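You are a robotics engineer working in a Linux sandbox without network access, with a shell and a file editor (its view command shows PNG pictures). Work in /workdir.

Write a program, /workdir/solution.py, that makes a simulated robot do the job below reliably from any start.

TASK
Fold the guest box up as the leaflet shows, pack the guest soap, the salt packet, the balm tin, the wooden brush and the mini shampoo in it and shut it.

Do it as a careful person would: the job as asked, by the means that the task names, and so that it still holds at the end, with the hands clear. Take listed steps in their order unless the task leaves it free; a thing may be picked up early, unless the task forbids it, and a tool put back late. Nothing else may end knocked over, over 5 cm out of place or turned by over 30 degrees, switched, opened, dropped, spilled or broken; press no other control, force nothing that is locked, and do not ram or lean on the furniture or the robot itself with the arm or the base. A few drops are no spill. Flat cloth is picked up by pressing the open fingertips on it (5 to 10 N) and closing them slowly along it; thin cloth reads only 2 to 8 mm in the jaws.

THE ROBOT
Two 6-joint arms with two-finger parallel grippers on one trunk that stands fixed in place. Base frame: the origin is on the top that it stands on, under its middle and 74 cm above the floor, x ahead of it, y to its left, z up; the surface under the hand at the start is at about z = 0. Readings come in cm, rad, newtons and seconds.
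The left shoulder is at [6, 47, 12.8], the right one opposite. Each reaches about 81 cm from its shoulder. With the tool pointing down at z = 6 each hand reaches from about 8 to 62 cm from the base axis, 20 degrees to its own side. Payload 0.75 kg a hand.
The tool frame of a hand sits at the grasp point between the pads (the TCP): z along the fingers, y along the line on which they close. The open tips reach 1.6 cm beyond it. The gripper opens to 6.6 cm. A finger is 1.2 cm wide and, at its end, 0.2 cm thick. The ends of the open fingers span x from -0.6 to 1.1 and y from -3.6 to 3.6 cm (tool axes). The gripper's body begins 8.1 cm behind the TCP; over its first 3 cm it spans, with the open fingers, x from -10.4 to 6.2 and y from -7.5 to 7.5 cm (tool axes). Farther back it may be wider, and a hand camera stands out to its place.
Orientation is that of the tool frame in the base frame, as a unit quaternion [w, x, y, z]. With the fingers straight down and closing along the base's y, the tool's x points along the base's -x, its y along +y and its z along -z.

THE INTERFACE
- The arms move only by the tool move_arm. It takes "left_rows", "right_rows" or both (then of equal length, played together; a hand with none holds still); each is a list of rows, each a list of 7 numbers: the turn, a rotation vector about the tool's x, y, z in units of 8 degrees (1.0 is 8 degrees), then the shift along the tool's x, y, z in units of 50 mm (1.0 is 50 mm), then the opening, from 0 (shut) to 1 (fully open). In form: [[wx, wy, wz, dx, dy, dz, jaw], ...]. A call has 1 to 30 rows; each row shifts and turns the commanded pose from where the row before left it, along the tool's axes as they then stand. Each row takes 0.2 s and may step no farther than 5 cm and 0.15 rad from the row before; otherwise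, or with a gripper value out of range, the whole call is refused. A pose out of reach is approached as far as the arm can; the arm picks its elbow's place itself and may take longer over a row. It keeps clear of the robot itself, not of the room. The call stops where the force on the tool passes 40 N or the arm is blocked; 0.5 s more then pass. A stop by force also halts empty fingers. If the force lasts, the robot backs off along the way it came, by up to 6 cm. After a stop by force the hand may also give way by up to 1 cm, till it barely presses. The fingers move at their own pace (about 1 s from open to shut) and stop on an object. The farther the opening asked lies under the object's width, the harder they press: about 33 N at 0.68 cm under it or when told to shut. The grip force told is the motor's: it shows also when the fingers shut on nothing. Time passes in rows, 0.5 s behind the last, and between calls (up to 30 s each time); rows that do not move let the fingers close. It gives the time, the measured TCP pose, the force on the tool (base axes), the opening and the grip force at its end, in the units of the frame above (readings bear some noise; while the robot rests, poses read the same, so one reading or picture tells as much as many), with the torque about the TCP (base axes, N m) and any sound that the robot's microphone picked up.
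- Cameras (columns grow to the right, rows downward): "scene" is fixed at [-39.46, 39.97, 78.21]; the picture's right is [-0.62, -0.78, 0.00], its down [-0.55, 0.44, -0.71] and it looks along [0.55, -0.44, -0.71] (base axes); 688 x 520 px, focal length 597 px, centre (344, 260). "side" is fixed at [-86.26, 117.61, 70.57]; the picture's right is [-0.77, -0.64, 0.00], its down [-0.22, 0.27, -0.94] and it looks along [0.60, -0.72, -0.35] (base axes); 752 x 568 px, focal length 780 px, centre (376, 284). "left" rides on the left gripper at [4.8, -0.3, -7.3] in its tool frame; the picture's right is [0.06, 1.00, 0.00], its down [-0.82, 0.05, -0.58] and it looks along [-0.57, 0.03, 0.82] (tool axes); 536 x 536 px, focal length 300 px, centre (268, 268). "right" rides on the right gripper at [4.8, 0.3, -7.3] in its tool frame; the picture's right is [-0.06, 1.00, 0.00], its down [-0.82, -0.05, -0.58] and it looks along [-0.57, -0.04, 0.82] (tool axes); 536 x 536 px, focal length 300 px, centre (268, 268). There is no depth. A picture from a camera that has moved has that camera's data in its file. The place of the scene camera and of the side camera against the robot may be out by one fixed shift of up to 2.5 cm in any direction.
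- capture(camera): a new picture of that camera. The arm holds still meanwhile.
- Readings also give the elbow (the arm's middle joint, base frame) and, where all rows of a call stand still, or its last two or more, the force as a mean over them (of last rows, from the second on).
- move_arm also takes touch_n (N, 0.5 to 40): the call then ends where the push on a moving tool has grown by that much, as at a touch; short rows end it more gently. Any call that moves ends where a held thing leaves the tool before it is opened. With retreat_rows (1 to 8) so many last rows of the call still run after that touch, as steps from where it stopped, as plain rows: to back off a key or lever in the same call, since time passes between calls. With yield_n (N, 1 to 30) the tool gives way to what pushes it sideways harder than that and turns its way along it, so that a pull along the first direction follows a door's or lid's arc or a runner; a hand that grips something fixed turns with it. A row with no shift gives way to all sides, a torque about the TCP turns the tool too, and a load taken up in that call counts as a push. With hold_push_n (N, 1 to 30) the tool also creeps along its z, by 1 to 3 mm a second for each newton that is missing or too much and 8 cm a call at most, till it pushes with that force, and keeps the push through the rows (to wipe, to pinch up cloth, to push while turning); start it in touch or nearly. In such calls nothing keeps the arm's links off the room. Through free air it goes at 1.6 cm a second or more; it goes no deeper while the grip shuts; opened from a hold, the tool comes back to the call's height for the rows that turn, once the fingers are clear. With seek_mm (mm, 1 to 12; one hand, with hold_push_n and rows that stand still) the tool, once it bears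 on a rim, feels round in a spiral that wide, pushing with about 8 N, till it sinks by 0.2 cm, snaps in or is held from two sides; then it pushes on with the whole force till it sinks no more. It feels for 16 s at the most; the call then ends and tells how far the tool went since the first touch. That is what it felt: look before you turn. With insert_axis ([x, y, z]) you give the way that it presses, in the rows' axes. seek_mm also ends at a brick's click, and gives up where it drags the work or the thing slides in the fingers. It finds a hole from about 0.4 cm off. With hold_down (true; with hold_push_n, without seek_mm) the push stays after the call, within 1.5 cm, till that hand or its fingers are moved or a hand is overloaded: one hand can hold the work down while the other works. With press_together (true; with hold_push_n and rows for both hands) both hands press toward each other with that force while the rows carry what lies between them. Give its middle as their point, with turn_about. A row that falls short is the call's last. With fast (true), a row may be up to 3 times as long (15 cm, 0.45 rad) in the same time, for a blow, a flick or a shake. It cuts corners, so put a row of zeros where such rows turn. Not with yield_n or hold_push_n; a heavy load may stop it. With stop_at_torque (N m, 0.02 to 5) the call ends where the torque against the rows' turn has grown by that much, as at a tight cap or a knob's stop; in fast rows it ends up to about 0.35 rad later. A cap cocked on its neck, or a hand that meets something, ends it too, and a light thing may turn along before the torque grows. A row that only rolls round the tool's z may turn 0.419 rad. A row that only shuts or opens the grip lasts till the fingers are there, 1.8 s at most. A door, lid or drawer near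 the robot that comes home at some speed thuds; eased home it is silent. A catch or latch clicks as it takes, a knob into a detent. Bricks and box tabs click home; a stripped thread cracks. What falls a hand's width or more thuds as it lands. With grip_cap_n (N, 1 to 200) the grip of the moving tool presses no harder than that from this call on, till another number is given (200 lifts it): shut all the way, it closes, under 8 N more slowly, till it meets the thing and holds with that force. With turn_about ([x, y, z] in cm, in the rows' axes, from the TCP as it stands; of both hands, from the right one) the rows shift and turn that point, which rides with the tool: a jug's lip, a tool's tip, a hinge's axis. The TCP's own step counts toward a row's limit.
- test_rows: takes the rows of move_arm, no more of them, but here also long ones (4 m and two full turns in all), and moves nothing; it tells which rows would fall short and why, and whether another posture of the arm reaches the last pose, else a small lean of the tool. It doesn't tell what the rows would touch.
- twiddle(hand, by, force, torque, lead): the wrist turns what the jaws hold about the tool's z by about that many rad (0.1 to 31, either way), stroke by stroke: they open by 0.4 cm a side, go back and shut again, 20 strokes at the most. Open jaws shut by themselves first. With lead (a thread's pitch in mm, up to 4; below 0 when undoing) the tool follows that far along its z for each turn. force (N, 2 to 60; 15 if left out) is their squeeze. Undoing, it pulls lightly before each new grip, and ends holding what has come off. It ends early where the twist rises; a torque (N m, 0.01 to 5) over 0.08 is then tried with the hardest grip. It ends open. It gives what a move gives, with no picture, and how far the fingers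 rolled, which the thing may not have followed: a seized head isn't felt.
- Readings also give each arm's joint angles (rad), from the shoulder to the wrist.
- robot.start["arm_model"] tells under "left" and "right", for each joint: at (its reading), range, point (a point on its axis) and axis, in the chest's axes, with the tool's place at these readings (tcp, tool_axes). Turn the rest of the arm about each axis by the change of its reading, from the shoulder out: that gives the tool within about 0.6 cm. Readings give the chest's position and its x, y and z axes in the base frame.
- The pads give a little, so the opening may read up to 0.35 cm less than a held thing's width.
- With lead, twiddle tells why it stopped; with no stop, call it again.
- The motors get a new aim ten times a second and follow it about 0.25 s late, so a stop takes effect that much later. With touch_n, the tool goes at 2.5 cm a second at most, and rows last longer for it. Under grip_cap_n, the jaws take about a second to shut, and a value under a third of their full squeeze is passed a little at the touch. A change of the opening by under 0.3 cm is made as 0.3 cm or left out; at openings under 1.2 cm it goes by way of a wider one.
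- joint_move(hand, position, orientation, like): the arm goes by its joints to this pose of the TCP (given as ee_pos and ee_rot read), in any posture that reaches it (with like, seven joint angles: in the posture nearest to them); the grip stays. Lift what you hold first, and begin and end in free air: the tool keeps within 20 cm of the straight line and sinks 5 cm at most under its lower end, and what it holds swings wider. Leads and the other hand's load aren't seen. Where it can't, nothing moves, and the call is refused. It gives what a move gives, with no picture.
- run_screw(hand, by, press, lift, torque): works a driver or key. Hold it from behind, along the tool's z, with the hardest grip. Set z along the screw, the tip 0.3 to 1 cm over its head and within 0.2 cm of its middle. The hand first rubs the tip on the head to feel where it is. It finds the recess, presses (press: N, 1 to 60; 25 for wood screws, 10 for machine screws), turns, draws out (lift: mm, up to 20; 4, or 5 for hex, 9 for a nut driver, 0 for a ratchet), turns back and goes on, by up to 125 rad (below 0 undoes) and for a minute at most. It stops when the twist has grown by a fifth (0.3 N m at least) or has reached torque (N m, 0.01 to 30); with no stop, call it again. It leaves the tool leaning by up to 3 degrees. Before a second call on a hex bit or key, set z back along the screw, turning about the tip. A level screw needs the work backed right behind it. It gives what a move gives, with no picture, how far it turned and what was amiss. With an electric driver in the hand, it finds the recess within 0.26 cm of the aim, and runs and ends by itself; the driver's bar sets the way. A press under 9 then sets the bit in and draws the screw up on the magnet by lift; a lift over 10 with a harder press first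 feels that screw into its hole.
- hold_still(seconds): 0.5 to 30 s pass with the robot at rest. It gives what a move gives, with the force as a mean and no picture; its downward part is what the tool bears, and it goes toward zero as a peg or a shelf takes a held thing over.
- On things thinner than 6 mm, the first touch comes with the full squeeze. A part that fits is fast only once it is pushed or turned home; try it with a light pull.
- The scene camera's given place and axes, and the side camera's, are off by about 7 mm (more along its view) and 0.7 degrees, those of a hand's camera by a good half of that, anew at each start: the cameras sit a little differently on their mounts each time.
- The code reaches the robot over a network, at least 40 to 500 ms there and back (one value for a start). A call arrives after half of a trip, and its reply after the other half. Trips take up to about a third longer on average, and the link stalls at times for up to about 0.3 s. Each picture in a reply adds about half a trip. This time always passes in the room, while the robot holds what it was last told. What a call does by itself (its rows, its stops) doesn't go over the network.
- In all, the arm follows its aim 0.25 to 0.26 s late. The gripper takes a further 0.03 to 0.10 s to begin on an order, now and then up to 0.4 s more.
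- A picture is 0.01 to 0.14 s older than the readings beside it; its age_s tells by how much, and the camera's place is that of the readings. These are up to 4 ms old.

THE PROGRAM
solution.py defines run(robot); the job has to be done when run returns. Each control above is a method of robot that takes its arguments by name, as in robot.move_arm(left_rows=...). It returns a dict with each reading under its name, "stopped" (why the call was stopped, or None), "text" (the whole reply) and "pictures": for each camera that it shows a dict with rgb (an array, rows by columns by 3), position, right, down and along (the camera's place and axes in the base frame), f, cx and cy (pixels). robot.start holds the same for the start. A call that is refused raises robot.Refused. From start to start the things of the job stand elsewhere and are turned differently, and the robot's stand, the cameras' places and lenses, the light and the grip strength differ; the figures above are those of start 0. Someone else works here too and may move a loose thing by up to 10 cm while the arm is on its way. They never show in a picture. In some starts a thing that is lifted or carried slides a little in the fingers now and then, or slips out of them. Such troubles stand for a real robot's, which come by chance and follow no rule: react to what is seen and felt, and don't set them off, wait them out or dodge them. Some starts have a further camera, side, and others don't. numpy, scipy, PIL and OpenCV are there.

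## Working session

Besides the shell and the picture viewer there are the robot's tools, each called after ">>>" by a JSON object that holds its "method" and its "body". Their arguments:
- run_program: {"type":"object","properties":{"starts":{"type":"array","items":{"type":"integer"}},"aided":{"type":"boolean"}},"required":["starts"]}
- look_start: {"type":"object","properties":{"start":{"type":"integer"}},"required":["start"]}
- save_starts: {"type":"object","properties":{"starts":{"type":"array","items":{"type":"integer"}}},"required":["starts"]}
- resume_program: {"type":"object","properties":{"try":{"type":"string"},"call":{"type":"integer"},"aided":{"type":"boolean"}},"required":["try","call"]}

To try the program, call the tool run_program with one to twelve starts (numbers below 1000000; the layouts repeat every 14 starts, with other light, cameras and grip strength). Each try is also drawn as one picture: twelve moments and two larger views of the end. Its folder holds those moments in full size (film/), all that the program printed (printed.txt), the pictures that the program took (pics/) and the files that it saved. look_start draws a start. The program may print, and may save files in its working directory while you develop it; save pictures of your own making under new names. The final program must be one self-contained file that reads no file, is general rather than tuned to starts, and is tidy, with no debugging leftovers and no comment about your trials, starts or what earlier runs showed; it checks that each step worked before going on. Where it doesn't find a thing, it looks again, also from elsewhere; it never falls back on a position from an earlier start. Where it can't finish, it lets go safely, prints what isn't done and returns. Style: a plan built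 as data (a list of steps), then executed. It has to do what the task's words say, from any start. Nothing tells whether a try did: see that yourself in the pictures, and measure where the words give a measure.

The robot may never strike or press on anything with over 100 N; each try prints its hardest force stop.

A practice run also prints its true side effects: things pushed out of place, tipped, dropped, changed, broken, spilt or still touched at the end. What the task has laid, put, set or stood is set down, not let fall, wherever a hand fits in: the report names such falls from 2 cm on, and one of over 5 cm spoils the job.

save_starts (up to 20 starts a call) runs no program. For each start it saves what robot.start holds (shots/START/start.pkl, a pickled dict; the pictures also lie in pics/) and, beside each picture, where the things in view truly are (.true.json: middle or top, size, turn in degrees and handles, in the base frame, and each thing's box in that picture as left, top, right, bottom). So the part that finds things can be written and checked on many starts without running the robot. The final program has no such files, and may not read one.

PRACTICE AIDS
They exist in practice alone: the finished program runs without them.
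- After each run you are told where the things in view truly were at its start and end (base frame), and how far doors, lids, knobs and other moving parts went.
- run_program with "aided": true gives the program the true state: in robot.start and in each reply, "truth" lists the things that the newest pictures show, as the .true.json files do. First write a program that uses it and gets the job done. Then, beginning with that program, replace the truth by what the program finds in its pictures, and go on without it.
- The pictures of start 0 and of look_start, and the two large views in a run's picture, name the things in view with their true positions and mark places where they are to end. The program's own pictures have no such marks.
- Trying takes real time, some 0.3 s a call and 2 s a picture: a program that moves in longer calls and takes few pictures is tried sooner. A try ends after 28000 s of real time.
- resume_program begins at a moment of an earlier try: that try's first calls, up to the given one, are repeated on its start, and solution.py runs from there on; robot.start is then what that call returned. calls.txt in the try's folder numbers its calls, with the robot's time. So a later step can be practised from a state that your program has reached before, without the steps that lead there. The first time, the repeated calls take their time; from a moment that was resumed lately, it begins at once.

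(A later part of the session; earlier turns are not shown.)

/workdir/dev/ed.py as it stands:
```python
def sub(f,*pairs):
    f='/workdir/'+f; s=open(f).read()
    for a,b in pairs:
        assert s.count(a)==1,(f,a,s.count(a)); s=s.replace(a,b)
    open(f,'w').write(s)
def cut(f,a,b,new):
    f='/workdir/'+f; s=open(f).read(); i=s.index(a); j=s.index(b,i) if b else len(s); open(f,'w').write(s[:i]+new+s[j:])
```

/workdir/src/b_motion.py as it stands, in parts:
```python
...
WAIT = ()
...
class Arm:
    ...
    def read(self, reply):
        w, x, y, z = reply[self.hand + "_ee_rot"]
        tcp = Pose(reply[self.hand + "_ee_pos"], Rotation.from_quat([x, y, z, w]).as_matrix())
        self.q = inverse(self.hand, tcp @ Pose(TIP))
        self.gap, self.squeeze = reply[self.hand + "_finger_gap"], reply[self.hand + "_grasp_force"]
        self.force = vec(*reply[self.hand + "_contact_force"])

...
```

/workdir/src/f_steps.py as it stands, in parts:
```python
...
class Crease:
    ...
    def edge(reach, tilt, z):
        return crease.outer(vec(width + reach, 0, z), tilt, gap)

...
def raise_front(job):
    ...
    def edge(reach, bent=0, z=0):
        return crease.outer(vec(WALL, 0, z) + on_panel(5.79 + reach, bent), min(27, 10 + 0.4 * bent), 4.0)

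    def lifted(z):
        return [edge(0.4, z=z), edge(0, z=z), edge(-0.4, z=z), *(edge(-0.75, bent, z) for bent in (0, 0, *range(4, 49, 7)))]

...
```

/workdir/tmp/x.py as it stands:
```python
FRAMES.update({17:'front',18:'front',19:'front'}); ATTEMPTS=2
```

>>> {"method": "resume_program", "body": {"try": "106_start21", "call": 166, "aided": true}}

```text
start 21: the program ran to its end; ended at 741 s after 78 calls; force stops 1, the hardest at 40 N; side effects: none; picture: runs/107_start21/film.png
truly, at the start (base frame, cm): guest box middle [7.2, -19.6, 0.2], turned 5.0 degrees; guest soap middle [43.3, -38.6, 1.1], turned 79.0 degrees; guest box inside top [7.2, -19.4, 0.3], turned 5.0 degrees; salt packet middle [24.2, 30.7, 1.1], turned 14.0 degrees; balm tin middle [28.7, -36.0, 1.0], turned 167.0 degrees; wooden brush middle [1.7, 25.2, 1.1], turned -95.0 degrees; mini shampoo middle [15.8, 29.6, 1.1], turned 83.0 degrees; guest box leaflet middle [46.2, -1.3, 13.3], turned -82.0 degrees; guest box right back ear middle [18.4, -6.8, 0.2], turned to 0.0 degrees (shut 90.0, open 0.0); guest box right lid wing middle [16.3, 4.8, 0.2], turned to 0.0 degrees (shut 90.0, open 0.0); guest box right front ear middle [20.5, -30.2, 0.2], turned to -0.0 degrees (shut 90.0, open 0.0); guest box right side middle [19.5, -18.5, 0.2], turned to 0.0 degrees (shut 90.0, open 0.0); guest box back wall middle [6.1, -7.8, 0.2], turned to -0.0 degrees (shut 90.0, open 0.0); guest box lid middle [5.1, 3.4, 0.2], turned to 0.0 degrees (shut 90.0, open 0.0); guest box lid flap middle [4.1, 14.2, 0.2], turned to 0.0 degrees (shut 90.0, open 0.0); guest box front wall middle [8.3, -31.4, 0.2], turned to -0.0 degrees (shut 90.0, open 0.0)
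truly, at the end (base frame, cm): guest box middle [14.6, -16.3, 0.2], turned 13.0 degrees; guest soap middle [43.3, -38.6, 1.1], turned 79.0 degrees; guest box inside top [14.5, -16.1, 0.3], turned 13.0 degrees; salt packet middle [24.2, 30.7, 1.1], turned 14.0 degrees; balm tin middle [30.4, -36.1, 1.0], turned 152.0 degrees; wooden brush middle [1.7, 25.2, 1.1], turned -95.0 degrees; mini shampoo middle [15.8, 29.6, 1.1], turned 83.0 degrees; guest box wall top middle [16.6, -24.9, 5.5], turned to 88.4 degrees (shut 90.0, open 0.0); guest box front wall middle [16.7, -25.2, 2.8], turned to 89.5 degrees (shut 90.0, open 0.0); guest box inner wall middle [16.6, -24.5, 2.9], turned to 90.8 degrees (shut 90.0, open 0.0); guest box left front ear middle [10.1, -26.4, 2.8], turned to 89.6 degrees (shut 90.0, open 0.0); guest box right side middle [24.0, -14.0, 2.8], turned to 89.2 degrees (shut 90.0, open 0.0); guest box left side middle [5.2, -18.5, 2.8], turned to 89.2 degrees (shut 90.0, open 0.0); guest box right back ear middle [19.1, -6.1, 2.8], turned to 89.7 degrees (shut 90.0, open 0.0); guest box left back ear middle [6.0, -9.3, 2.8], turned to 91.0 degrees (shut 90.0, open 0.0); guest box back wall middle [11.8, -4.7, 0.2], turned to 0.0 degrees (shut 90.0, open 0.0)
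truly, parts that move: guest box right back ear turns from 90 (shut) to 0 (open) degrees: 0 at the start, -31.7 to 153.3 on the way, 89.7 at the end; guest box right lid wing turns from 90 (shut) to 0 (open) degrees: 0 at the start, 0 to 0.7 on the way, 0.6 at the end; guest box right front ear turns from 90 (shut) to 0 (open) degrees: -0 at the start, -31.3 to 152 on the way, 89.6 at the end; guest box right side turns from 90 (shut) to 0 (open) degrees: 0 at the start, 0 to 149.3 on the way, 89.2 at the end; guest box back wall turns from 90 (shut) to 0 (open) degrees: -0 at the start, -2.5 to 0.5 on the way, 0 at the end; guest box lid turns from 90 (shut) to 0 (open) degrees: 0 at the start, -0.4 to 0.1 on the way, -0.1 at the end; guest box lid flap turns from 90 (shut) to 0 (open) degrees: 0 at the start, 0 to 1.3 on the way, 0 at the end; guest box front wall turns from 90 (shut) to 0 (open) degrees: -0 at the start, -0.1 to 90.7 on the way, 89.5 at the end
roll the front wall over the ears and lock it: the right hand missed the card
```

>>> {"method": "resume_program", "body": {"try": "106_start23", "call": 181, "aided": true}}

```text
start 23: the program ran to its end; ended at 651 s after 44 calls; force stops 0; side effects: none; picture: runs/108_start23/film.png
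truly, at the start (base frame, cm): guest box middle [8.6, -19.5, 0.2], turned 7.0 degrees; guest soap middle [45.6, -41.9, 1.1], turned 110.0 degrees; guest box inside top [8.5, -19.3, 0.3], turned 7.0 degrees; salt packet middle [35.2, 16.9, 1.1], turned -168.0 degrees; balm tin middle [28.5, -47.0, 1.0], turned 154.0 degrees; wooden brush middle [3.5, 31.1, 1.1], turned 7.0 degrees; mini shampoo middle [25.4, 15.0, 1.1], turned 78.0 degrees; guest box right front ear middle [22.2, -29.7, 0.2], turned to -0.0 degrees (shut 90.0, open 0.0); pocket tissue pack middle [54.0, 37.0, 5.3], turned -98.0 degrees; guest box inner wall middle [10.7, -37.1, 0.2], turned to -0.0 degrees (shut 90.0, open 0.0); guest box wall top middle [10.3, -34.2, 0.2], turned to -0.0 degrees (shut 90.0, open 0.0); guest box front wall middle [10.0, -31.2, 0.2], turned to -0.0 degrees (shut 90.0, open 0.0); guest box right side middle [20.8, -18.0, 0.2], turned to 0.0 degrees (shut 90.0, open 0.0); guest box leaflet middle [43.6, -11.8, 13.3], turned -84.0 degrees; bath salts jar middle [55.0, -54.0, 5.5], turned -90.0 degrees; guest box left front ear middle [-2.3, -32.6, 0.2], turned to -0.0 degrees (shut 90.0, open 0.0)
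truly, at the end (base frame, cm): guest box middle [14.6, -16.6, 0.2], turned 14.0 degrees; guest soap middle [45.6, -41.9, 1.1], turned 110.0 degrees; guest box inside top [14.5, -16.5, 0.3], turned 14.0 degrees; salt packet middle [35.2, 16.9, 1.1], turned -168.0 degrees; balm tin middle [28.5, -47.0, 1.0], turned 154.0 degrees; wooden brush middle [3.5, 31.1, 1.1], turned 7.0 degrees; mini shampoo middle [25.4, 15.0, 1.1], turned 78.0 degrees; guest box wall top middle [16.6, -25.2, 5.5], turned to 88.5 degrees (shut 90.0, open 0.0); guest box front wall middle [16.7, -25.6, 2.8], turned to 89.5 degrees (shut 90.0, open 0.0); guest box inner wall middle [16.6, -24.9, 2.9], turned to 90.7 degrees (shut 90.0, open 0.0); guest box right front ear middle [23.2, -23.6, 2.8], turned to 89.6 degrees (shut 90.0, open 0.0); guest box left front ear middle [10.1, -26.8, 2.8], turned to 89.6 degrees (shut 90.0, open 0.0); guest box right side middle [24.0, -14.3, 2.8], turned to 89.2 degrees (shut 90.0, open 0.0); guest box left side middle [5.1, -18.9, 2.8], turned to 89.2 degrees (shut 90.0, open 0.0); guest box right back ear middle [19.1, -6.5, 2.8], turned to 90.6 degrees (shut 90.0, open 0.0); guest box left back ear middle [5.9, -9.7, 2.8], turned to 90.3 degrees (shut 90.0, open 0.0)
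truly, parts that move: guest box right front ear turns from 90 (shut) to 0 (open) degrees: -0 at the start, -28.2 to 150.9 on the way, 89.6 at the end; guest box inner wall turns from 90 (shut) to 0 (open) degrees: -0 at the start, -0 to 107.9 on the way, 90.7 at the end; guest box wall top turns from 90 (shut) to 0 (open) degrees: -0 at the start, -0 to 88.6 on the way, 88.5 at the end; guest box front wall turns from 90 (shut) to 0 (open) degrees: -0 at the start, -0.1 to 90.8 on the way, 89.5 at the end; guest box right side turns from 90 (shut) to 0 (open) degrees: 0 at the start, 0 to 148.5 on the way, 89.2 at the end; guest box left front ear turns from 90 (shut) to 0 (open) degrees: -0 at the start, -27.6 to 150.1 on the way, 89.6 at the end; guest box right back ear turns from 90 (shut) to 0 (open) degrees: 0 at the start, -28.5 to 154.1 on the way, 90.6 at the end; guest box lid flap turns from 90 (shut) to 0 (open) degrees: 0 at the start, 0 to 1 on the way, 0 at the end
```

```bash
cd /workdir && dev/lg 2 | grep -v "r at 9\.[89] 1.. [019]\.[5-9]\|r at -0.. -\?0.. [678]\." | cut -c1-130
```

```text
runs/107_start21/
  #169 r at 10.0 1.6 9.7 err 0.1 0.1 0.3 F -0 -1 2 gap 3.99 0 | 15.0 -17.1 13.2 LBE=91 LS=88 RBE=90 RFE=90 RS=88
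  #170 r at 9.9 1.4 1.0 err 0.0 -0.1 -0.0 F 0 -0 2 gap 3.99 0 | 15.0 -17.0 13.3 
  #171 r at 10.0 1.4 0.6 err 0.1 -0.1 -0.1 F 1 -1 2 gap 3.99 0 | 15.0 -17.0 13.2 
  #172 r at 10.0 1.4 0.4 err 0.0 -0.1 -0.1 F 0 1 2 gap 3.99 0 | 15.0 -17.0 13.2 
  #173 r at 10.0 1.5 0.2 err 0.1 -0.0 -0.0 F -0 0 1 gap 3.99 0 | 15.0 -17.0 13.2 
  #174 r at 10.0 1.5 0.1 err 0.1 0.0 0.0 F 2 -4 14 gap 3.99 0 | 15.0 -17.0 13.2 
   !! #175 ['stopped in row 6 (right hand): the force on the tool passed its limit at 40 N (the readings are from after the stop);
  #175 r at 9.4 1.6 0.1 err 0.0 0.0 0.0 F 4 -1 10 gap 4.03 1 | 15.0 -17.0 13.2 
  #177 r at 10.0 1.4 0.7 err 0.1 -0.1 0.3 F 0 1 2 gap 3.93 0 | 15.0 -17.0 13.2 
  #178 r at 7.0 1.7 4.2 err 0.0 0.2 0.1 F -1 1 -3 gap 3.93 0 | 14.8 -16.5 13.2 
  #180 r at 10.0 1.5 0.5 err 0.1 0.0 0.1 F 1 1 2 gap 3.93 0 | 14.8 -16.5 13.2 
  #181 r at 7.3 1.7 5.2 err -0.0 0.2 0.1 F 0 0 -2 gap 0.0 22 | 14.8 -16.5 13.5 
  >> roll the front wall over the ears and lock it: the right hand missed the card #181 | 14.8 -16.5 13.5 
  #183 r at 9.8 1.7 14.4 err 0.3 -0.0 -0.2 F -1 1 -2 gap 1.49 0 | 14.8 -16.5 13.5 LFE=88
  #186 l at -16.3 0.1 9.2 err -0.0 0.1 -0.3 F -1 0 -3 gap 1.49 0 | 14.5 -16.5 13.2 
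  #188 l at -56.4 15.3 36.5 err 0.1 0.0 0.1 F 0 -1 -1 gap 1.49 0 | 14.5 -16.5 13.2 
  #189 r at 6.6 0.0 36.2 err 0.1 -0.2 0.0 F 1 -0 -3 gap 1.49 0 | 14.5 -16.5 13.2 
  #191 r at -9.6 0.6 15.9 err 0.1 0.4 0.0 F -0 -0 2 gap 6.59 0 | 14.5 -16.5 13.2 
   recovered #193 d 0.03 -0.03 -0.25  | 14.5 -16.5 13.2 
16 #201 hold_base d 0.03 -0.03 -0.25  | 14.5 -16.5 13.2 
  #203 r at 9.8 1.6 1.1 err -0.1 0.1 0.0 F 1 1 1 gap 3.99 0 | 14.5 -16.5 13.2 
  #206 r at 9.8 1.5 0.4 err -0.1 -0.0 0.1 F 0 0 2 gap 3.99 0 | 14.5 -16.5 13.2 
  #207 r at 10.0 1.5 0.1 err 0.0 0.0 0.1 F -1 1 1 gap 3.99 0 | 14.5 -16.5 13.2 
  #208 r at 10.0 1.5 0.1 err 0.1 0.0 0.3 F 4 -8 28 gap 3.97 0 | 14.5 -16.5 13.3 
  #209 r at 7.9 1.6 4.0 err 0.9 0.1 -0.2 F 21 -4 9 gap 4.22 7 | 14.5 -16.4 13.2 IW=23 WT=15
  #211 r at 9.7 1.4 0.5 err -0.2 -0.1 0.1 F -0 0 1 gap 3.99 0 | 14.5 -16.3 13.5 IW=11 WT=-0
  #212 r at 7.1 1.5 4.0 err 0.1 -0.0 -0.1 F 3 -2 -2 gap 4.03 2 | 14.5 -16.3 13.5 FW=10 IW=21 WT=8
  #214 r at 9.9 1.7 0.4 err -0.0 0.2 0.0 F 0 0 2 gap 3.99 0 | 14.5 -16.3 13.7 FW=0 IW=12 WT=0
  #215 r at 7.1 1.4 5.1 err -0.2 -0.1 -0.0 F -7 1 -7 gap 0.23 31 | 14.5 -16.3 13.4 FW=21 IW=26 WT=11
  #216 r at 0.3 1.4 9.1 err 0.2 -0.1 -0.1 F 3 -1 -2 gap 0.19 31 | 14.5 -16.3 13.4 FW=77 IW=19 WT=7
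  #218 r at 5.0 1.5 11.8 err 0.1 -0.0 -0.0 F -0 1 -2 gap 2.98 0 | 14.5 -16.3 13.4 FW=42 IW=12 WT=1
  #219 r at 4.3 0.5 16.0 err -0.0 0.0 0.0 F 1 -3 -2 gap 6.59 0 | 14.5 -16.3 13.4 
17 #221 raise_fron d -0.01 -0.04 -0.35 IW-6 | 14.5 -16.3 13.4 
  #222 r at 10.5 0.7 12.8 err -0.0 0.0 0.0 F -1 3 1 gap 2.58 0 | 14.5 -16.3 13.4 
  #223 r at -0.4 0.8 5.8 err 0.2 0.1 0.2 F 6 -0 8 gap 2.54 0 | 14.5 -16.3 13.4 FW=91 IW=26 LFE=96 RFE=97 RS=86 WT=38
   !! #224 ['stopped in row 18 (right hand): the held thing left the tool; the commanded pose is now the measured one']
  #225 r at -0.5 0.8 0.9 err 0.0 0.1 0.2 F -2 2 1 gap 1.43 5 | 14.5 -16.3 13.4 FW=90 IW=104 LFE=90 RFE=90 RS=88 WT=70
  #226 r at -0.4 0.8 0.9 err -0.1 0.1 0.1 F -3 2 1 gap 0.82 31 | 14.5 -16.2 13.5 IW=111 WT=69
  #227 r at -0.3 0.9 1.0 err -0.2 0.2 0.4 F 5 -2 7 gap 1.01 31 | 14.6 -16.2 13.5 IW=104 WT=76
18 #228 roll_over d -0.10 -0.06 -0.57 FW-47 IW-97 | 14.6 -16.3 13.6 
  #232 r at -0.5 -0.1 5.8 err -0.1 -0.1 0.0 F -0 1 1 gap 0.0 22 | 14.6 -16.3 13.6 
  #233 r at -0.5 -0.1 5.7 err -0.1 -0.1 0.1 F -0 -1 1 gap 0.0 23 | 14.6 -16.3 13.6 
  #234 r at -0.5 -0.1 5.5 err -0.1 -0.1 0.1 F -0 -2 6 gap 0.0 23 | 14.6 -16.3 13.6 IW=100 WT=79
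   !! #235 ['heard: click, click']
  #235 r at -0.6 -0.1 5.5 err -0.2 -0.1 0.3 F 0 -3 14 gap 0.0 22 | 14.6 -16.3 13.6 WT=80
  #236 r at -0.6 -0.1 5.5 err -0.2 -0.1 0.5 F 2 -4 18 gap 0.0 22 | 14.6 -16.3 13.6 IW=98
  #237 r at -0.6 -0.1 5.4 err -0.2 -0.1 0.6 F 3 -6 24 gap 0.0 22 | 14.6 -16.3 13.6 IW=93 WT=86
  #239 r at -0.6 -0.2 11.6 err -0.2 -0.2 -0.1 F 0 0 -2 gap 0.0 22 | 14.6 -16.2 13.3 IW=91 LS=89 WT=88
  #240 r at 3.4 0.5 15.9 err -0.2 0.0 0.0 F 2 -3 -1 gap 6.57 0 | 14.6 -16.2 13.3 
19 #242 lock_front d -0.06 0.05 0.04  | 14.6 -16.2 13.3 
20 #244 let_go d -0.04 0.07 -0.10  | 14.6 -16.3 13.5 
runs/108_start23/
  #185 r at 9.9 1.6 1.0 err -0.0 0.1 -0.0 F 0 0 3 gap 3.97 0 | 14.4 -16.8 13.0 
  #187 r at 9.9 1.5 0.4 err -0.0 0.0 -0.0 F -0 1 3 gap 3.97 0 | 14.4 -16.8 13.0 
  #188 r at 9.9 1.5 0.3 err -0.0 -0.0 0.0 F 0 1 3 gap 3.97 0 | 14.4 -16.8 13.0 
  #189 r at 10.0 1.5 0.2 err 0.1 0.0 0.1 F 0 -2 10 gap 3.97 0 | 14.4 -16.8 13.0 
  #190 r at 7.9 1.6 4.1 err 0.8 0.1 -0.1 F 18 -3 8 gap 4.16 7 | 14.4 -16.7 13.1 IW=25 WT=15
  #192 r at 10.0 1.6 0.6 err 0.1 0.1 0.1 F 0 0 1 gap 3.97 0 | 14.4 -16.6 13.2 IW=11 WT=2
  #193 r at 7.2 1.5 4.1 err 0.1 -0.0 -0.0 F 2 1 -3 gap 4.02 1 | 14.4 -16.6 13.4 FW=10 IW=20 WT=10
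  #195 r at 10.0 1.5 0.6 err 0.1 0.0 0.1 F 0 0 3 gap 3.97 0 | 14.4 -16.6 13.2 FW=-0 IW=11 WT=3
  #196 r at 7.0 1.5 5.2 err -0.3 -0.0 0.1 F -7 2 -7 gap 0.22 33 | 14.5 -16.6 13.5 FW=21 IW=25 WT=13
  #197 r at 0.2 1.5 9.2 err 0.1 -0.0 -0.0 F 4 0 -5 gap 0.19 33 | 14.5 -16.6 13.6 FW=78 IW=17 WT=8
  #199 r at 4.8 1.4 11.6 err -0.1 -0.1 -0.1 F 0 1 -2 gap 2.97 0 | 14.5 -16.6 13.5 FW=42 IW=12 WT=4
  #200 r at 4.3 0.5 16.0 err -0.0 -0.0 0.1 F 1 -2 -0 gap 6.59 0 | 14.5 -16.6 13.6 LFE=88
17 #202 raise_fron d 0.03 -0.19 -0.22 IW-6 | 14.5 -16.6 13.6 
  #203 r at 10.6 0.7 12.7 err -0.0 -0.0 -0.1 F -1 2 1 gap 2.59 0 | 14.5 -16.6 13.6 
  #204 r at -0.4 0.8 5.9 err 0.2 0.1 0.3 F 6 -1 8 gap 2.54 0 | 14.5 -16.6 13.6 FW=91 IW=26 LFE=98 RFE=97 WT=35
   !! #205 ['stopped in row 18 (right hand): the held thing left the tool; the commanded pose is now the measured one']
  #206 r at -0.4 0.7 0.9 err 0.1 0.0 0.1 F -2 0 -1 gap 1.35 0 | 14.5 -16.6 13.5 IW=105 LFE=90 RFE=90 RS=88 WT=74
  #207 r at -0.4 0.8 0.9 err -0.1 0.1 0.1 F -2 2 5 gap 0.81 33 | 14.5 -16.7 13.4 IW=108 WT=72
   !! #208 ['heard: click, click']
  #208 r at -0.3 0.8 1.0 err -0.2 0.1 0.4 F 7 -3 10 gap 1.0 33 | 14.5 -16.7 13.5 tilt 1 IW=101 WT=80
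18 #209 roll_over d -0.00 -0.14 -0.20 FW-44 IW-94 RS-3 | 14.5 -16.7 13.5 
  #213 r at -0.5 -0.0 5.8 err -0.1 -0.0 0.0 F -1 -1 2 gap 0.0 24 | 14.5 -16.7 13.5 
  #214 r at -0.5 -0.1 5.7 err -0.1 -0.1 0.1 F -1 -0 2 gap 0.0 23 | 14.5 -16.7 13.5 
  #215 r at -0.5 -0.0 5.5 err -0.1 -0.0 0.1 F -0 -1 8 gap 0.0 24 | 14.5 -16.7 13.5 
  #216 r at -0.6 -0.0 5.5 err -0.2 -0.0 0.3 F 0 -2 13 gap 0.0 24 | 14.5 -16.7 13.5 
  #217 r at -0.6 -0.0 5.5 err -0.2 -0.0 0.5 F 3 -4 18 gap 0.0 24 | 14.5 -16.6 13.5 IW=98 WT=81
  #218 r at -0.7 -0.0 5.4 err -0.2 -0.0 0.6 F 5 -8 26 gap 0.0 23 | 14.5 -16.6 13.7 IW=92 WT=87
  #220 r at -0.4 -0.1 11.7 err 0.0 -0.1 -0.0 F -0 0 -2 gap 0.0 23 | 14.6 -16.6 13.6 IW=91 WT=89
  #221 r at 3.5 0.4 16.1 err -0.1 -0.0 0.1 F 2 -2 -2 gap 6.59 0 | 14.6 -16.6 13.6 
19 #223 lock_front d -0.14 -0.01 -0.23  | 14.6 -16.6 13.6 
20 #225 let_go d -0.15 -0.00 -0.20  | 14.6 -16.6 13.5 
```

```bash
cd /workdir && python3 - <<'EOF'
exec(open('/workdir/dev/ed.py').read())
sub('src/f_steps.py',('edge(-0.4, z=z), *(edge(-0.75, bent, z) for bent in (0, 0, *range(4, 49, 7)))]','edge(-0.35, z=z), WAIT, *(edge(-0.62, bent, z) for bent in (1, *range(4, 49, 7)))]'))
EOF
echo "ATTEMPTS=3" > tmp/x.py; dev/mk 106_start26:7 --loud 7,35 -x tmp/x.py; sed -n '/^34 /,$p' runs/106_start17/log.txt | cut -c1-150
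```

```text
resume 106_start26 call 121 [321.8]
34 #370 tow_by_fro d -0.05 0.03 -0.29 IW-6 | 15.2 -17.9 89.7 
  #371 r at -1.1 33.7 10.3 err -0.1 0.2 0.1 F 1 -0 1 gap 6.61 0 | 15.2 -17.9 89.7 
  #372 l at 2.9 -8.8 9.8 err -0.1 0.0 -0.4 F 3 1 0 gap 4.09 0 | 15.2 -17.9 89.5 
  #373 l at 3.1 -8.7 2.7 err 0.1 0.1 -0.5 F 1 -0 6 gap 0.84 31 | 15.1 -17.9 90.1 IW=97
  #375 r at -1.0 -0.6 20.6 err 0.0 0.3 -0.1 F 3 1 1 gap 6.61 0 | 15.1 -18.0 90.1 L=28
  #376 r at -1.0 0.7 17.3 err -0.0 0.1 0.2 F -0 1 4 gap 6.61 0 | 15.1 -18.0 89.8 L=30 LF=84
  #378 l at 10.8 -8.7 12.2 err 0.1 0.1 -0.2 F -4 -1 1 gap 3.04 0 | 15.1 -18.0 89.8 LF=87
  #379 r at -0.8 -4.7 10.8 err 0.2 0.2 0.2 F -3 3 -1 gap 6.61 0 | 15.1 -17.9 90.0 L=63 LF=80
  #380 l at -0.8 10.7 4.1 err 0.2 0.1 -0.1 F 7 -1 -0 gap 0.0 22 | 15.1 -17.9 90.0 BW=90 LF=79
  #381 r at -0.9 -4.8 10.8 err 0.1 0.2 0.1 F 2 0 1 gap 6.61 0 | 15.1 -17.9 90.0 
  #381 l at -0.8 10.6 4.2 err 0.2 -0.0 -0.0 F 3 -0 -0 gap 0.0 21 
  #382 r at -0.9 -4.1 10.4 err 0.1 0.3 0.0 F 2 -2 2 gap 6.61 0 | 15.1 -18.0 90.3 LF=96
  #382 l at -1.0 10.5 4.3 err 0.0 -0.1 0.1 F -1 3 -0 gap 0.0 22 
  #383 r at -0.9 -3.5 10.0 err 0.1 0.4 -0.2 F 3 -3 2 gap 6.61 0 | 15.1 -18.0 90.3 L=65 LF=111
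  #383 l at -1.0 10.4 4.3 err 0.0 -0.2 0.1 F 0 5 0 gap 0.0 22 
  #384 r at -0.8 -3.9 9.2 err 0.2 0.4 0.4 F -3 -0 -0 gap 6.61 0 | 15.3 -17.9 90.3 L=67
  #385 r at -0.8 -4.1 7.9 err 0.2 0.4 0.4 F -3 -0 2 gap 6.61 0 | 15.3 -17.9 90.3 L=72 LF=112
  #386 r at -0.8 -4.3 7.0 err 0.2 0.4 0.4 F -2 -0 2 gap 6.61 0 | 15.3 -17.9 90.3 L=76
  #387 r at -0.9 -5.7 6.9 err 0.1 0.0 -0.1 F 2 -2 0 gap 6.61 0 | 15.7 -18.0 90.0 L=80 LF=96
  #387 l at -1.0 10.5 4.3 err 0.0 -0.1 0.1 F 0 -1 -0 gap 0.0 22 
  #388 l at 16.9 4.2 10.0 err -0.1 0.2 -0.0 F -4 -1 -0 gap 0.0 21 | 15.7 -18.0 90.0 
  #389 r at -0.9 -5.5 6.4 err 0.1 0.0 0.1 F 4 -2 1 gap 6.58 0 | 15.7 -18.0 90.0 L=85 LF=94
  #390 r at -0.9 -5.5 5.8 err 0.1 0.1 0.3 F 0 -0 1 gap 6.61 0 | 15.7 -18.0 90.0 L=88 LF=92
  #391 r at -0.9 -5.6 5.8 err 0.1 0.0 0.4 F -2 -1 4 gap 6.61 0 | 15.7 -18.0 90.0 
  #393 r at -1.0 -5.5 17.2 err 0.0 0.1 -0.2 F 1 0 -2 gap 6.61 0 | 15.7 -18.0 90.1 L=90 LF=90
  #394 l at 49.7 -1.6 36.7 err -0.0 0.1 -0.1 F -0 0 -1 gap 0.0 22 | 15.7 -18.0 90.0 
  #395 r at 0.6 -0.2 16.2 err 0.0 0.1 0.1 F -3 -1 -0 gap 6.61 0 | 15.7 -18.0 90.1 
  #398 r at -14.1 -3.5 36.3 err 0.2 0.1 0.0 F 1 -1 -1 gap 6.61 0 | 15.7 -18.0 90.0 
35 #398 shut_lid d -0.04 0.02 -0.33 IW-6 L+5 | 15.7 -18.0 90.0 
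END 1268
```

>>> {"method": "resume_program", "body": {"try": "106_start26", "call": 121, "aided": true}}

```text
start 26: the program ran to its end; ended at 1064 s after 272 calls; force stops 0; side effects: none; picture: runs/109_start26/film.png
truly, at the start (base frame, cm): guest box middle [4.4, -18.3, 0.2], turned 7.0 degrees; guest soap middle [16.9, -59.0, 1.1], turned 53.0 degrees; guest box inside top [4.4, -18.1, 0.3], turned 7.0 degrees; salt packet middle [52.0, 22.9, 1.1], turned -16.0 degrees; balm tin middle [31.6, -42.5, 1.0], turned -71.0 degrees; wooden brush middle [8.0, 21.6, 1.1], turned -8.0 degrees; mini shampoo middle [20.2, 26.7, 1.1], turned -1.0 degrees; pocket tissue pack middle [49.0, 37.0, 5.3], turned -98.0 degrees; bath salts jar middle [50.0, -54.0, 5.5], turned -90.0 degrees; bubble bath bottle middle [51.0, -64.0, 11.5], turned -104.0 degrees; guest box right front ear middle [18.0, -28.4, 0.2], turned to -0.0 degrees (shut 90.0, open 0.0); guest box inner wall middle [6.6, -35.9, 0.2], turned to -0.0 degrees (shut 90.0, open 0.0); guest box wall top middle [6.2, -33.0, 0.2], turned to -0.0 degrees (shut 90.0, open 0.0); guest box front wall middle [5.8, -30.0, 0.2], turned to -0.0 degrees (shut 90.0, open 0.0); colour catcher box middle [51.0, 83.0, 7.5], turned -100.0 degrees; guest box right side middle [16.6, -16.8, 0.2], turned to 0.0 degrees (shut 90.0, open 0.0)
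truly, at the end (base frame, cm): guest box middle [12.9, -15.0, 0.2], turned 90.0 degrees; guest soap middle [16.9, -59.0, 1.1], turned 53.0 degrees; guest box inside top [12.7, -15.0, 0.3], turned 90.0 degrees; salt packet middle [52.0, 22.9, 1.1], turned -16.0 degrees; balm tin middle [31.6, -42.5, 1.0], turned -71.0 degrees; wooden brush middle [7.7, 22.3, 1.1], turned 0.0 degrees; mini shampoo middle [20.2, 26.7, 1.1], turned -1.0 degrees; bath salts jar middle [50.0, -54.0, 5.5], turned -90.0 degrees; bubble bath bottle middle [51.0, -64.0, 11.5], turned -104.0 degrees; guest box left side middle [12.9, -24.7, 2.8], turned to 89.4 degrees (shut 90.0, open 0.0); guest box left front ear middle [21.8, -21.8, 2.8], turned to 89.6 degrees (shut 90.0, open 0.0); guest box left back ear middle [4.1, -21.8, 2.8], turned to 89.5 degrees (shut 90.0, open 0.0); guest box wall top middle [21.8, -15.0, 5.5], turned to 84.8 degrees (shut 90.0, open 0.0); guest box left lid wing middle [-10.6, -24.2, 2.2], turned to 92.2 degrees (shut 90.0, open 0.0); guest box inner wall middle [21.4, -15.0, 2.9], turned to 94.4 degrees (shut 90.0, open 0.0); pocket tissue pack middle [49.0, 37.0, 5.3], turned -98.0 degrees
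truly, parts that move: guest box right front ear turns from 90 (shut) to 0 (open) degrees: -0 at the start, -23.1 to 150.9 on the way, 89.6 at the end; guest box inner wall turns from 90 (shut) to 0 (open) degrees: -0 at the start, -0.1 to 111.6 on the way, 94.4 at the end; guest box wall top turns from 90 (shut) to 0 (open) degrees: -0 at the start, -0.1 to 88.4 on the way, 84.8 at the end; guest box front wall turns from 90 (shut) to 0 (open) degrees: -0 at the start, -0.1 to 90.8 on the way, 89.5 at the end; guest box right side turns from 90 (shut) to 0 (open) degrees: 0 at the start, 0 to 146.3 on the way, 89.1 at the end; guest box back wall turns from 90 (shut) to 0 (open) degrees: -0 at the start, -2.1 to 0.4 on the way, -0 at the end; guest box right back ear turns from 90 (shut) to 0 (open) degrees: 0 at the start, -23.3 to 152.9 on the way, 89.6 at the end; guest box left side turns from 90 (shut) to 0 (open) degrees: 0 at the start, 0 to 149.7 on the way, 89.4 at the end
roll the front wall over the ears and lock it: the right hand missed the card
pack the guest soap: the right arm was stopped
pack the guest soap: the right arm was stopped
pack the guest soap: the right arm was stopped
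Not done: pack the guest soap; pack the salt packet; pack the balm tin; pack the wooden brush; pack the mini shampoo; shut the lid
```

```bash
cd /workdir && dev/lg 1 | grep -v "hover\|locate" | cut -c1-150
```

```text
runs/109_start26/
  #124 r at 12.3 0.0 10.7 err -0.0 0.0 0.0 F 0 1 2 gap 3.26 0 | 2.1 -20.0 4.3 LS=76 RS=46
  #125 r at 11.1 -0.2 3.5 err -0.1 -0.2 -0.0 F 3 3 -1 gap 0.18 33 | 1.9 -20.2 4.1 RS=64
  #126 r at 6.3 0.0 2.2 err 0.4 0.0 0.7 F 4 -6 20 gap 1.02 9 | 1.8 -20.2 4.1 RBE=-4 RFE=-4 RS=140
  #128 r at 8.8 -0.2 11.3 err 0.1 -0.2 -0.1 F 0 0 -2 gap 3.47 0 | 0.8 -20.2 3.2 RBE=-8 RFE=-8 RS=85
  #129 r at 7.4 0.5 16.1 err -0.0 -0.1 0.0 F 0 -3 -2 gap 6.58 0 | 0.8 -20.2 3.2 
7 #131 square_up right wall d 0.06 -0.15 0.31 RBE+8 RFE+8 | 0.8 -20.2 3.2 
8 #147 square_up left wall d 0.08 -0.22 0.08 LBE+15 LFE+15 RBE+8 RFE+8 | 3.3 -19.5 6.3 LBE=-15 LFE=-15 LS=89
9 #154 hold_flap d 0.09 -0.25 0.25 LBE+15 LFE+15 RBE+8 | 3.3 -19.5 6.1 
10 #162 square_up right back ear d 0.07 -0.11 0.52 RFE+8 | 3.3 -19.4 6.2 RBE=90
11 #171 square_up left back ear d 0.11 -0.07 0.01 LFE+14 | 3.6 -19.4 6.7 LBE=90
12 #179 square_up left front ear d 0.12 -0.11 -0.09  | 3.4 -19.4 6.4 LFE=88
13 #187 square_up right front ear d 0.00 -0.06 0.36  | 3.7 -19.3 6.7 RFE=89
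14 #189 let_go d 0.02 -0.05 0.21  | 3.7 -19.3 6.9 
15 #195 tow_by_sid d -0.00 -0.03 0.37  | 15.0 -16.8 13.5 
16 #204 hold_base d 0.02 0.01 0.37  | 15.0 -16.9 13.5 
  >> roll the front wall over the ears and lock it: the right hand missed the card #217 | 15.1 -16.5 14.7 
   recovered #229 d 0.09 -0.01 0.08  | 15.0 -16.4 14.6 
16 #235 hold_base d 0.09 0.06 0.23  | 15.0 -16.5 14.5 
17 #255 raise_fron d 0.03 -0.04 0.14 IW-5 | 15.0 -16.2 14.9 IW=11 WT=7
18 #261 roll_over d -0.04 -0.08 -0.15 FW-44 IW-94 | 15.1 -16.1 15.2 FW=90 IW=100 LFE=90 RS=89 WT=79
   !! #268 ['heard: click, click']
19 #276 lock_front d -0.10 0.13 0.18  | 15.1 -16.1 15.1 IW=91 WT=88
20 #278 let_go d -0.10 0.14 0.18  | 15.1 -16.1 15.1 
21 #285 tow_lid_ou d 0.01 0.02 0.24  | 10.8 -24.8 89.1 IW=92 WT=87
22 #293 start_fold right wing d -0.02 -0.07 -0.20  | 11.0 -24.6 89.7 LW=1 RW=69
23 #301 square_up right wing d 0.06 -0.07 0.50  | 11.1 -25.6 89.9 RW=91
24 #307 tow_lid_ou d -0.00 0.01 0.17 IW-3 | 11.0 -16.9 90.3 
25 #315 start_fold left wing d 0.10 -0.08 0.48  | 10.9 -16.9 90.1 LW=69
26 #323 square_up left wing d 0.01 -0.04 -0.07 LW-3 | 11.0 -16.2 89.2 LW=92
27 #331 start_fold flap d 0.02 -0.01 -0.17 LW-3 | 11.1 -16.6 89.1 LF=79 WT=86
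28 #337 tow_by_fro d 0.02 0.05 0.00 IW-4 | 12.9 -15.0 90.1 IW=94 WT=85
   !! #353 ["right hand out of reach, approached as far as the arm can: row 2 (row 2: the arm would meet the robot's body; short by 0.5 cm and 0.0 rad
  #353 r at 16.3 -58.8 4.8 err 0.0 0.0 0.0 F -0 0 2 gap 6.59 0 | 12.9 -15.0 90.0 
  >> pack the guest soap: the right arm was stopped #353 | 12.9 -15.0 90.0 
   recovered #364 d 0.05 0.05 -0.03 IW-4 | 12.9 -15.0 90.1 
   !! #371 ["right hand out of reach, approached as far as the arm can: row 1 (row 1: the arm would meet the robot's body; short by 0.5 cm and 0.0 rad
  #371 r at 16.5 -58.7 5.0 err 0.0 0.0 0.0 F 2 0 2 gap 6.59 0 | 12.9 -15.0 90.0 
  >> pack the guest soap: the right arm was stopped #371 | 12.9 -15.0 90.0 
   recovered #382 d 0.00 0.03 -0.07 IW-4 | 12.9 -15.0 90.1 
   !! #389 ["right hand out of reach, approached as far as the arm can: row 2 (row 2: the arm would meet the robot's body; short by 0.4 cm and 0.0 rad
  #389 r at 16.5 -58.8 4.7 err 0.0 0.0 0.0 F 0 1 2 gap 6.59 0 | 12.9 -15.0 90.0 
  >> pack the guest soap: the right arm was stopped #389 | 12.9 -15.0 90.0 
  >> Not done: pack the guest soap; pack the salt packet; pack the balm tin; pack the wooden brush; pack the mini shampoo; shut the lid #389 | 12.9 -1
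   REFUSED joint_move it found no way there; nothing moved
END 1064
```

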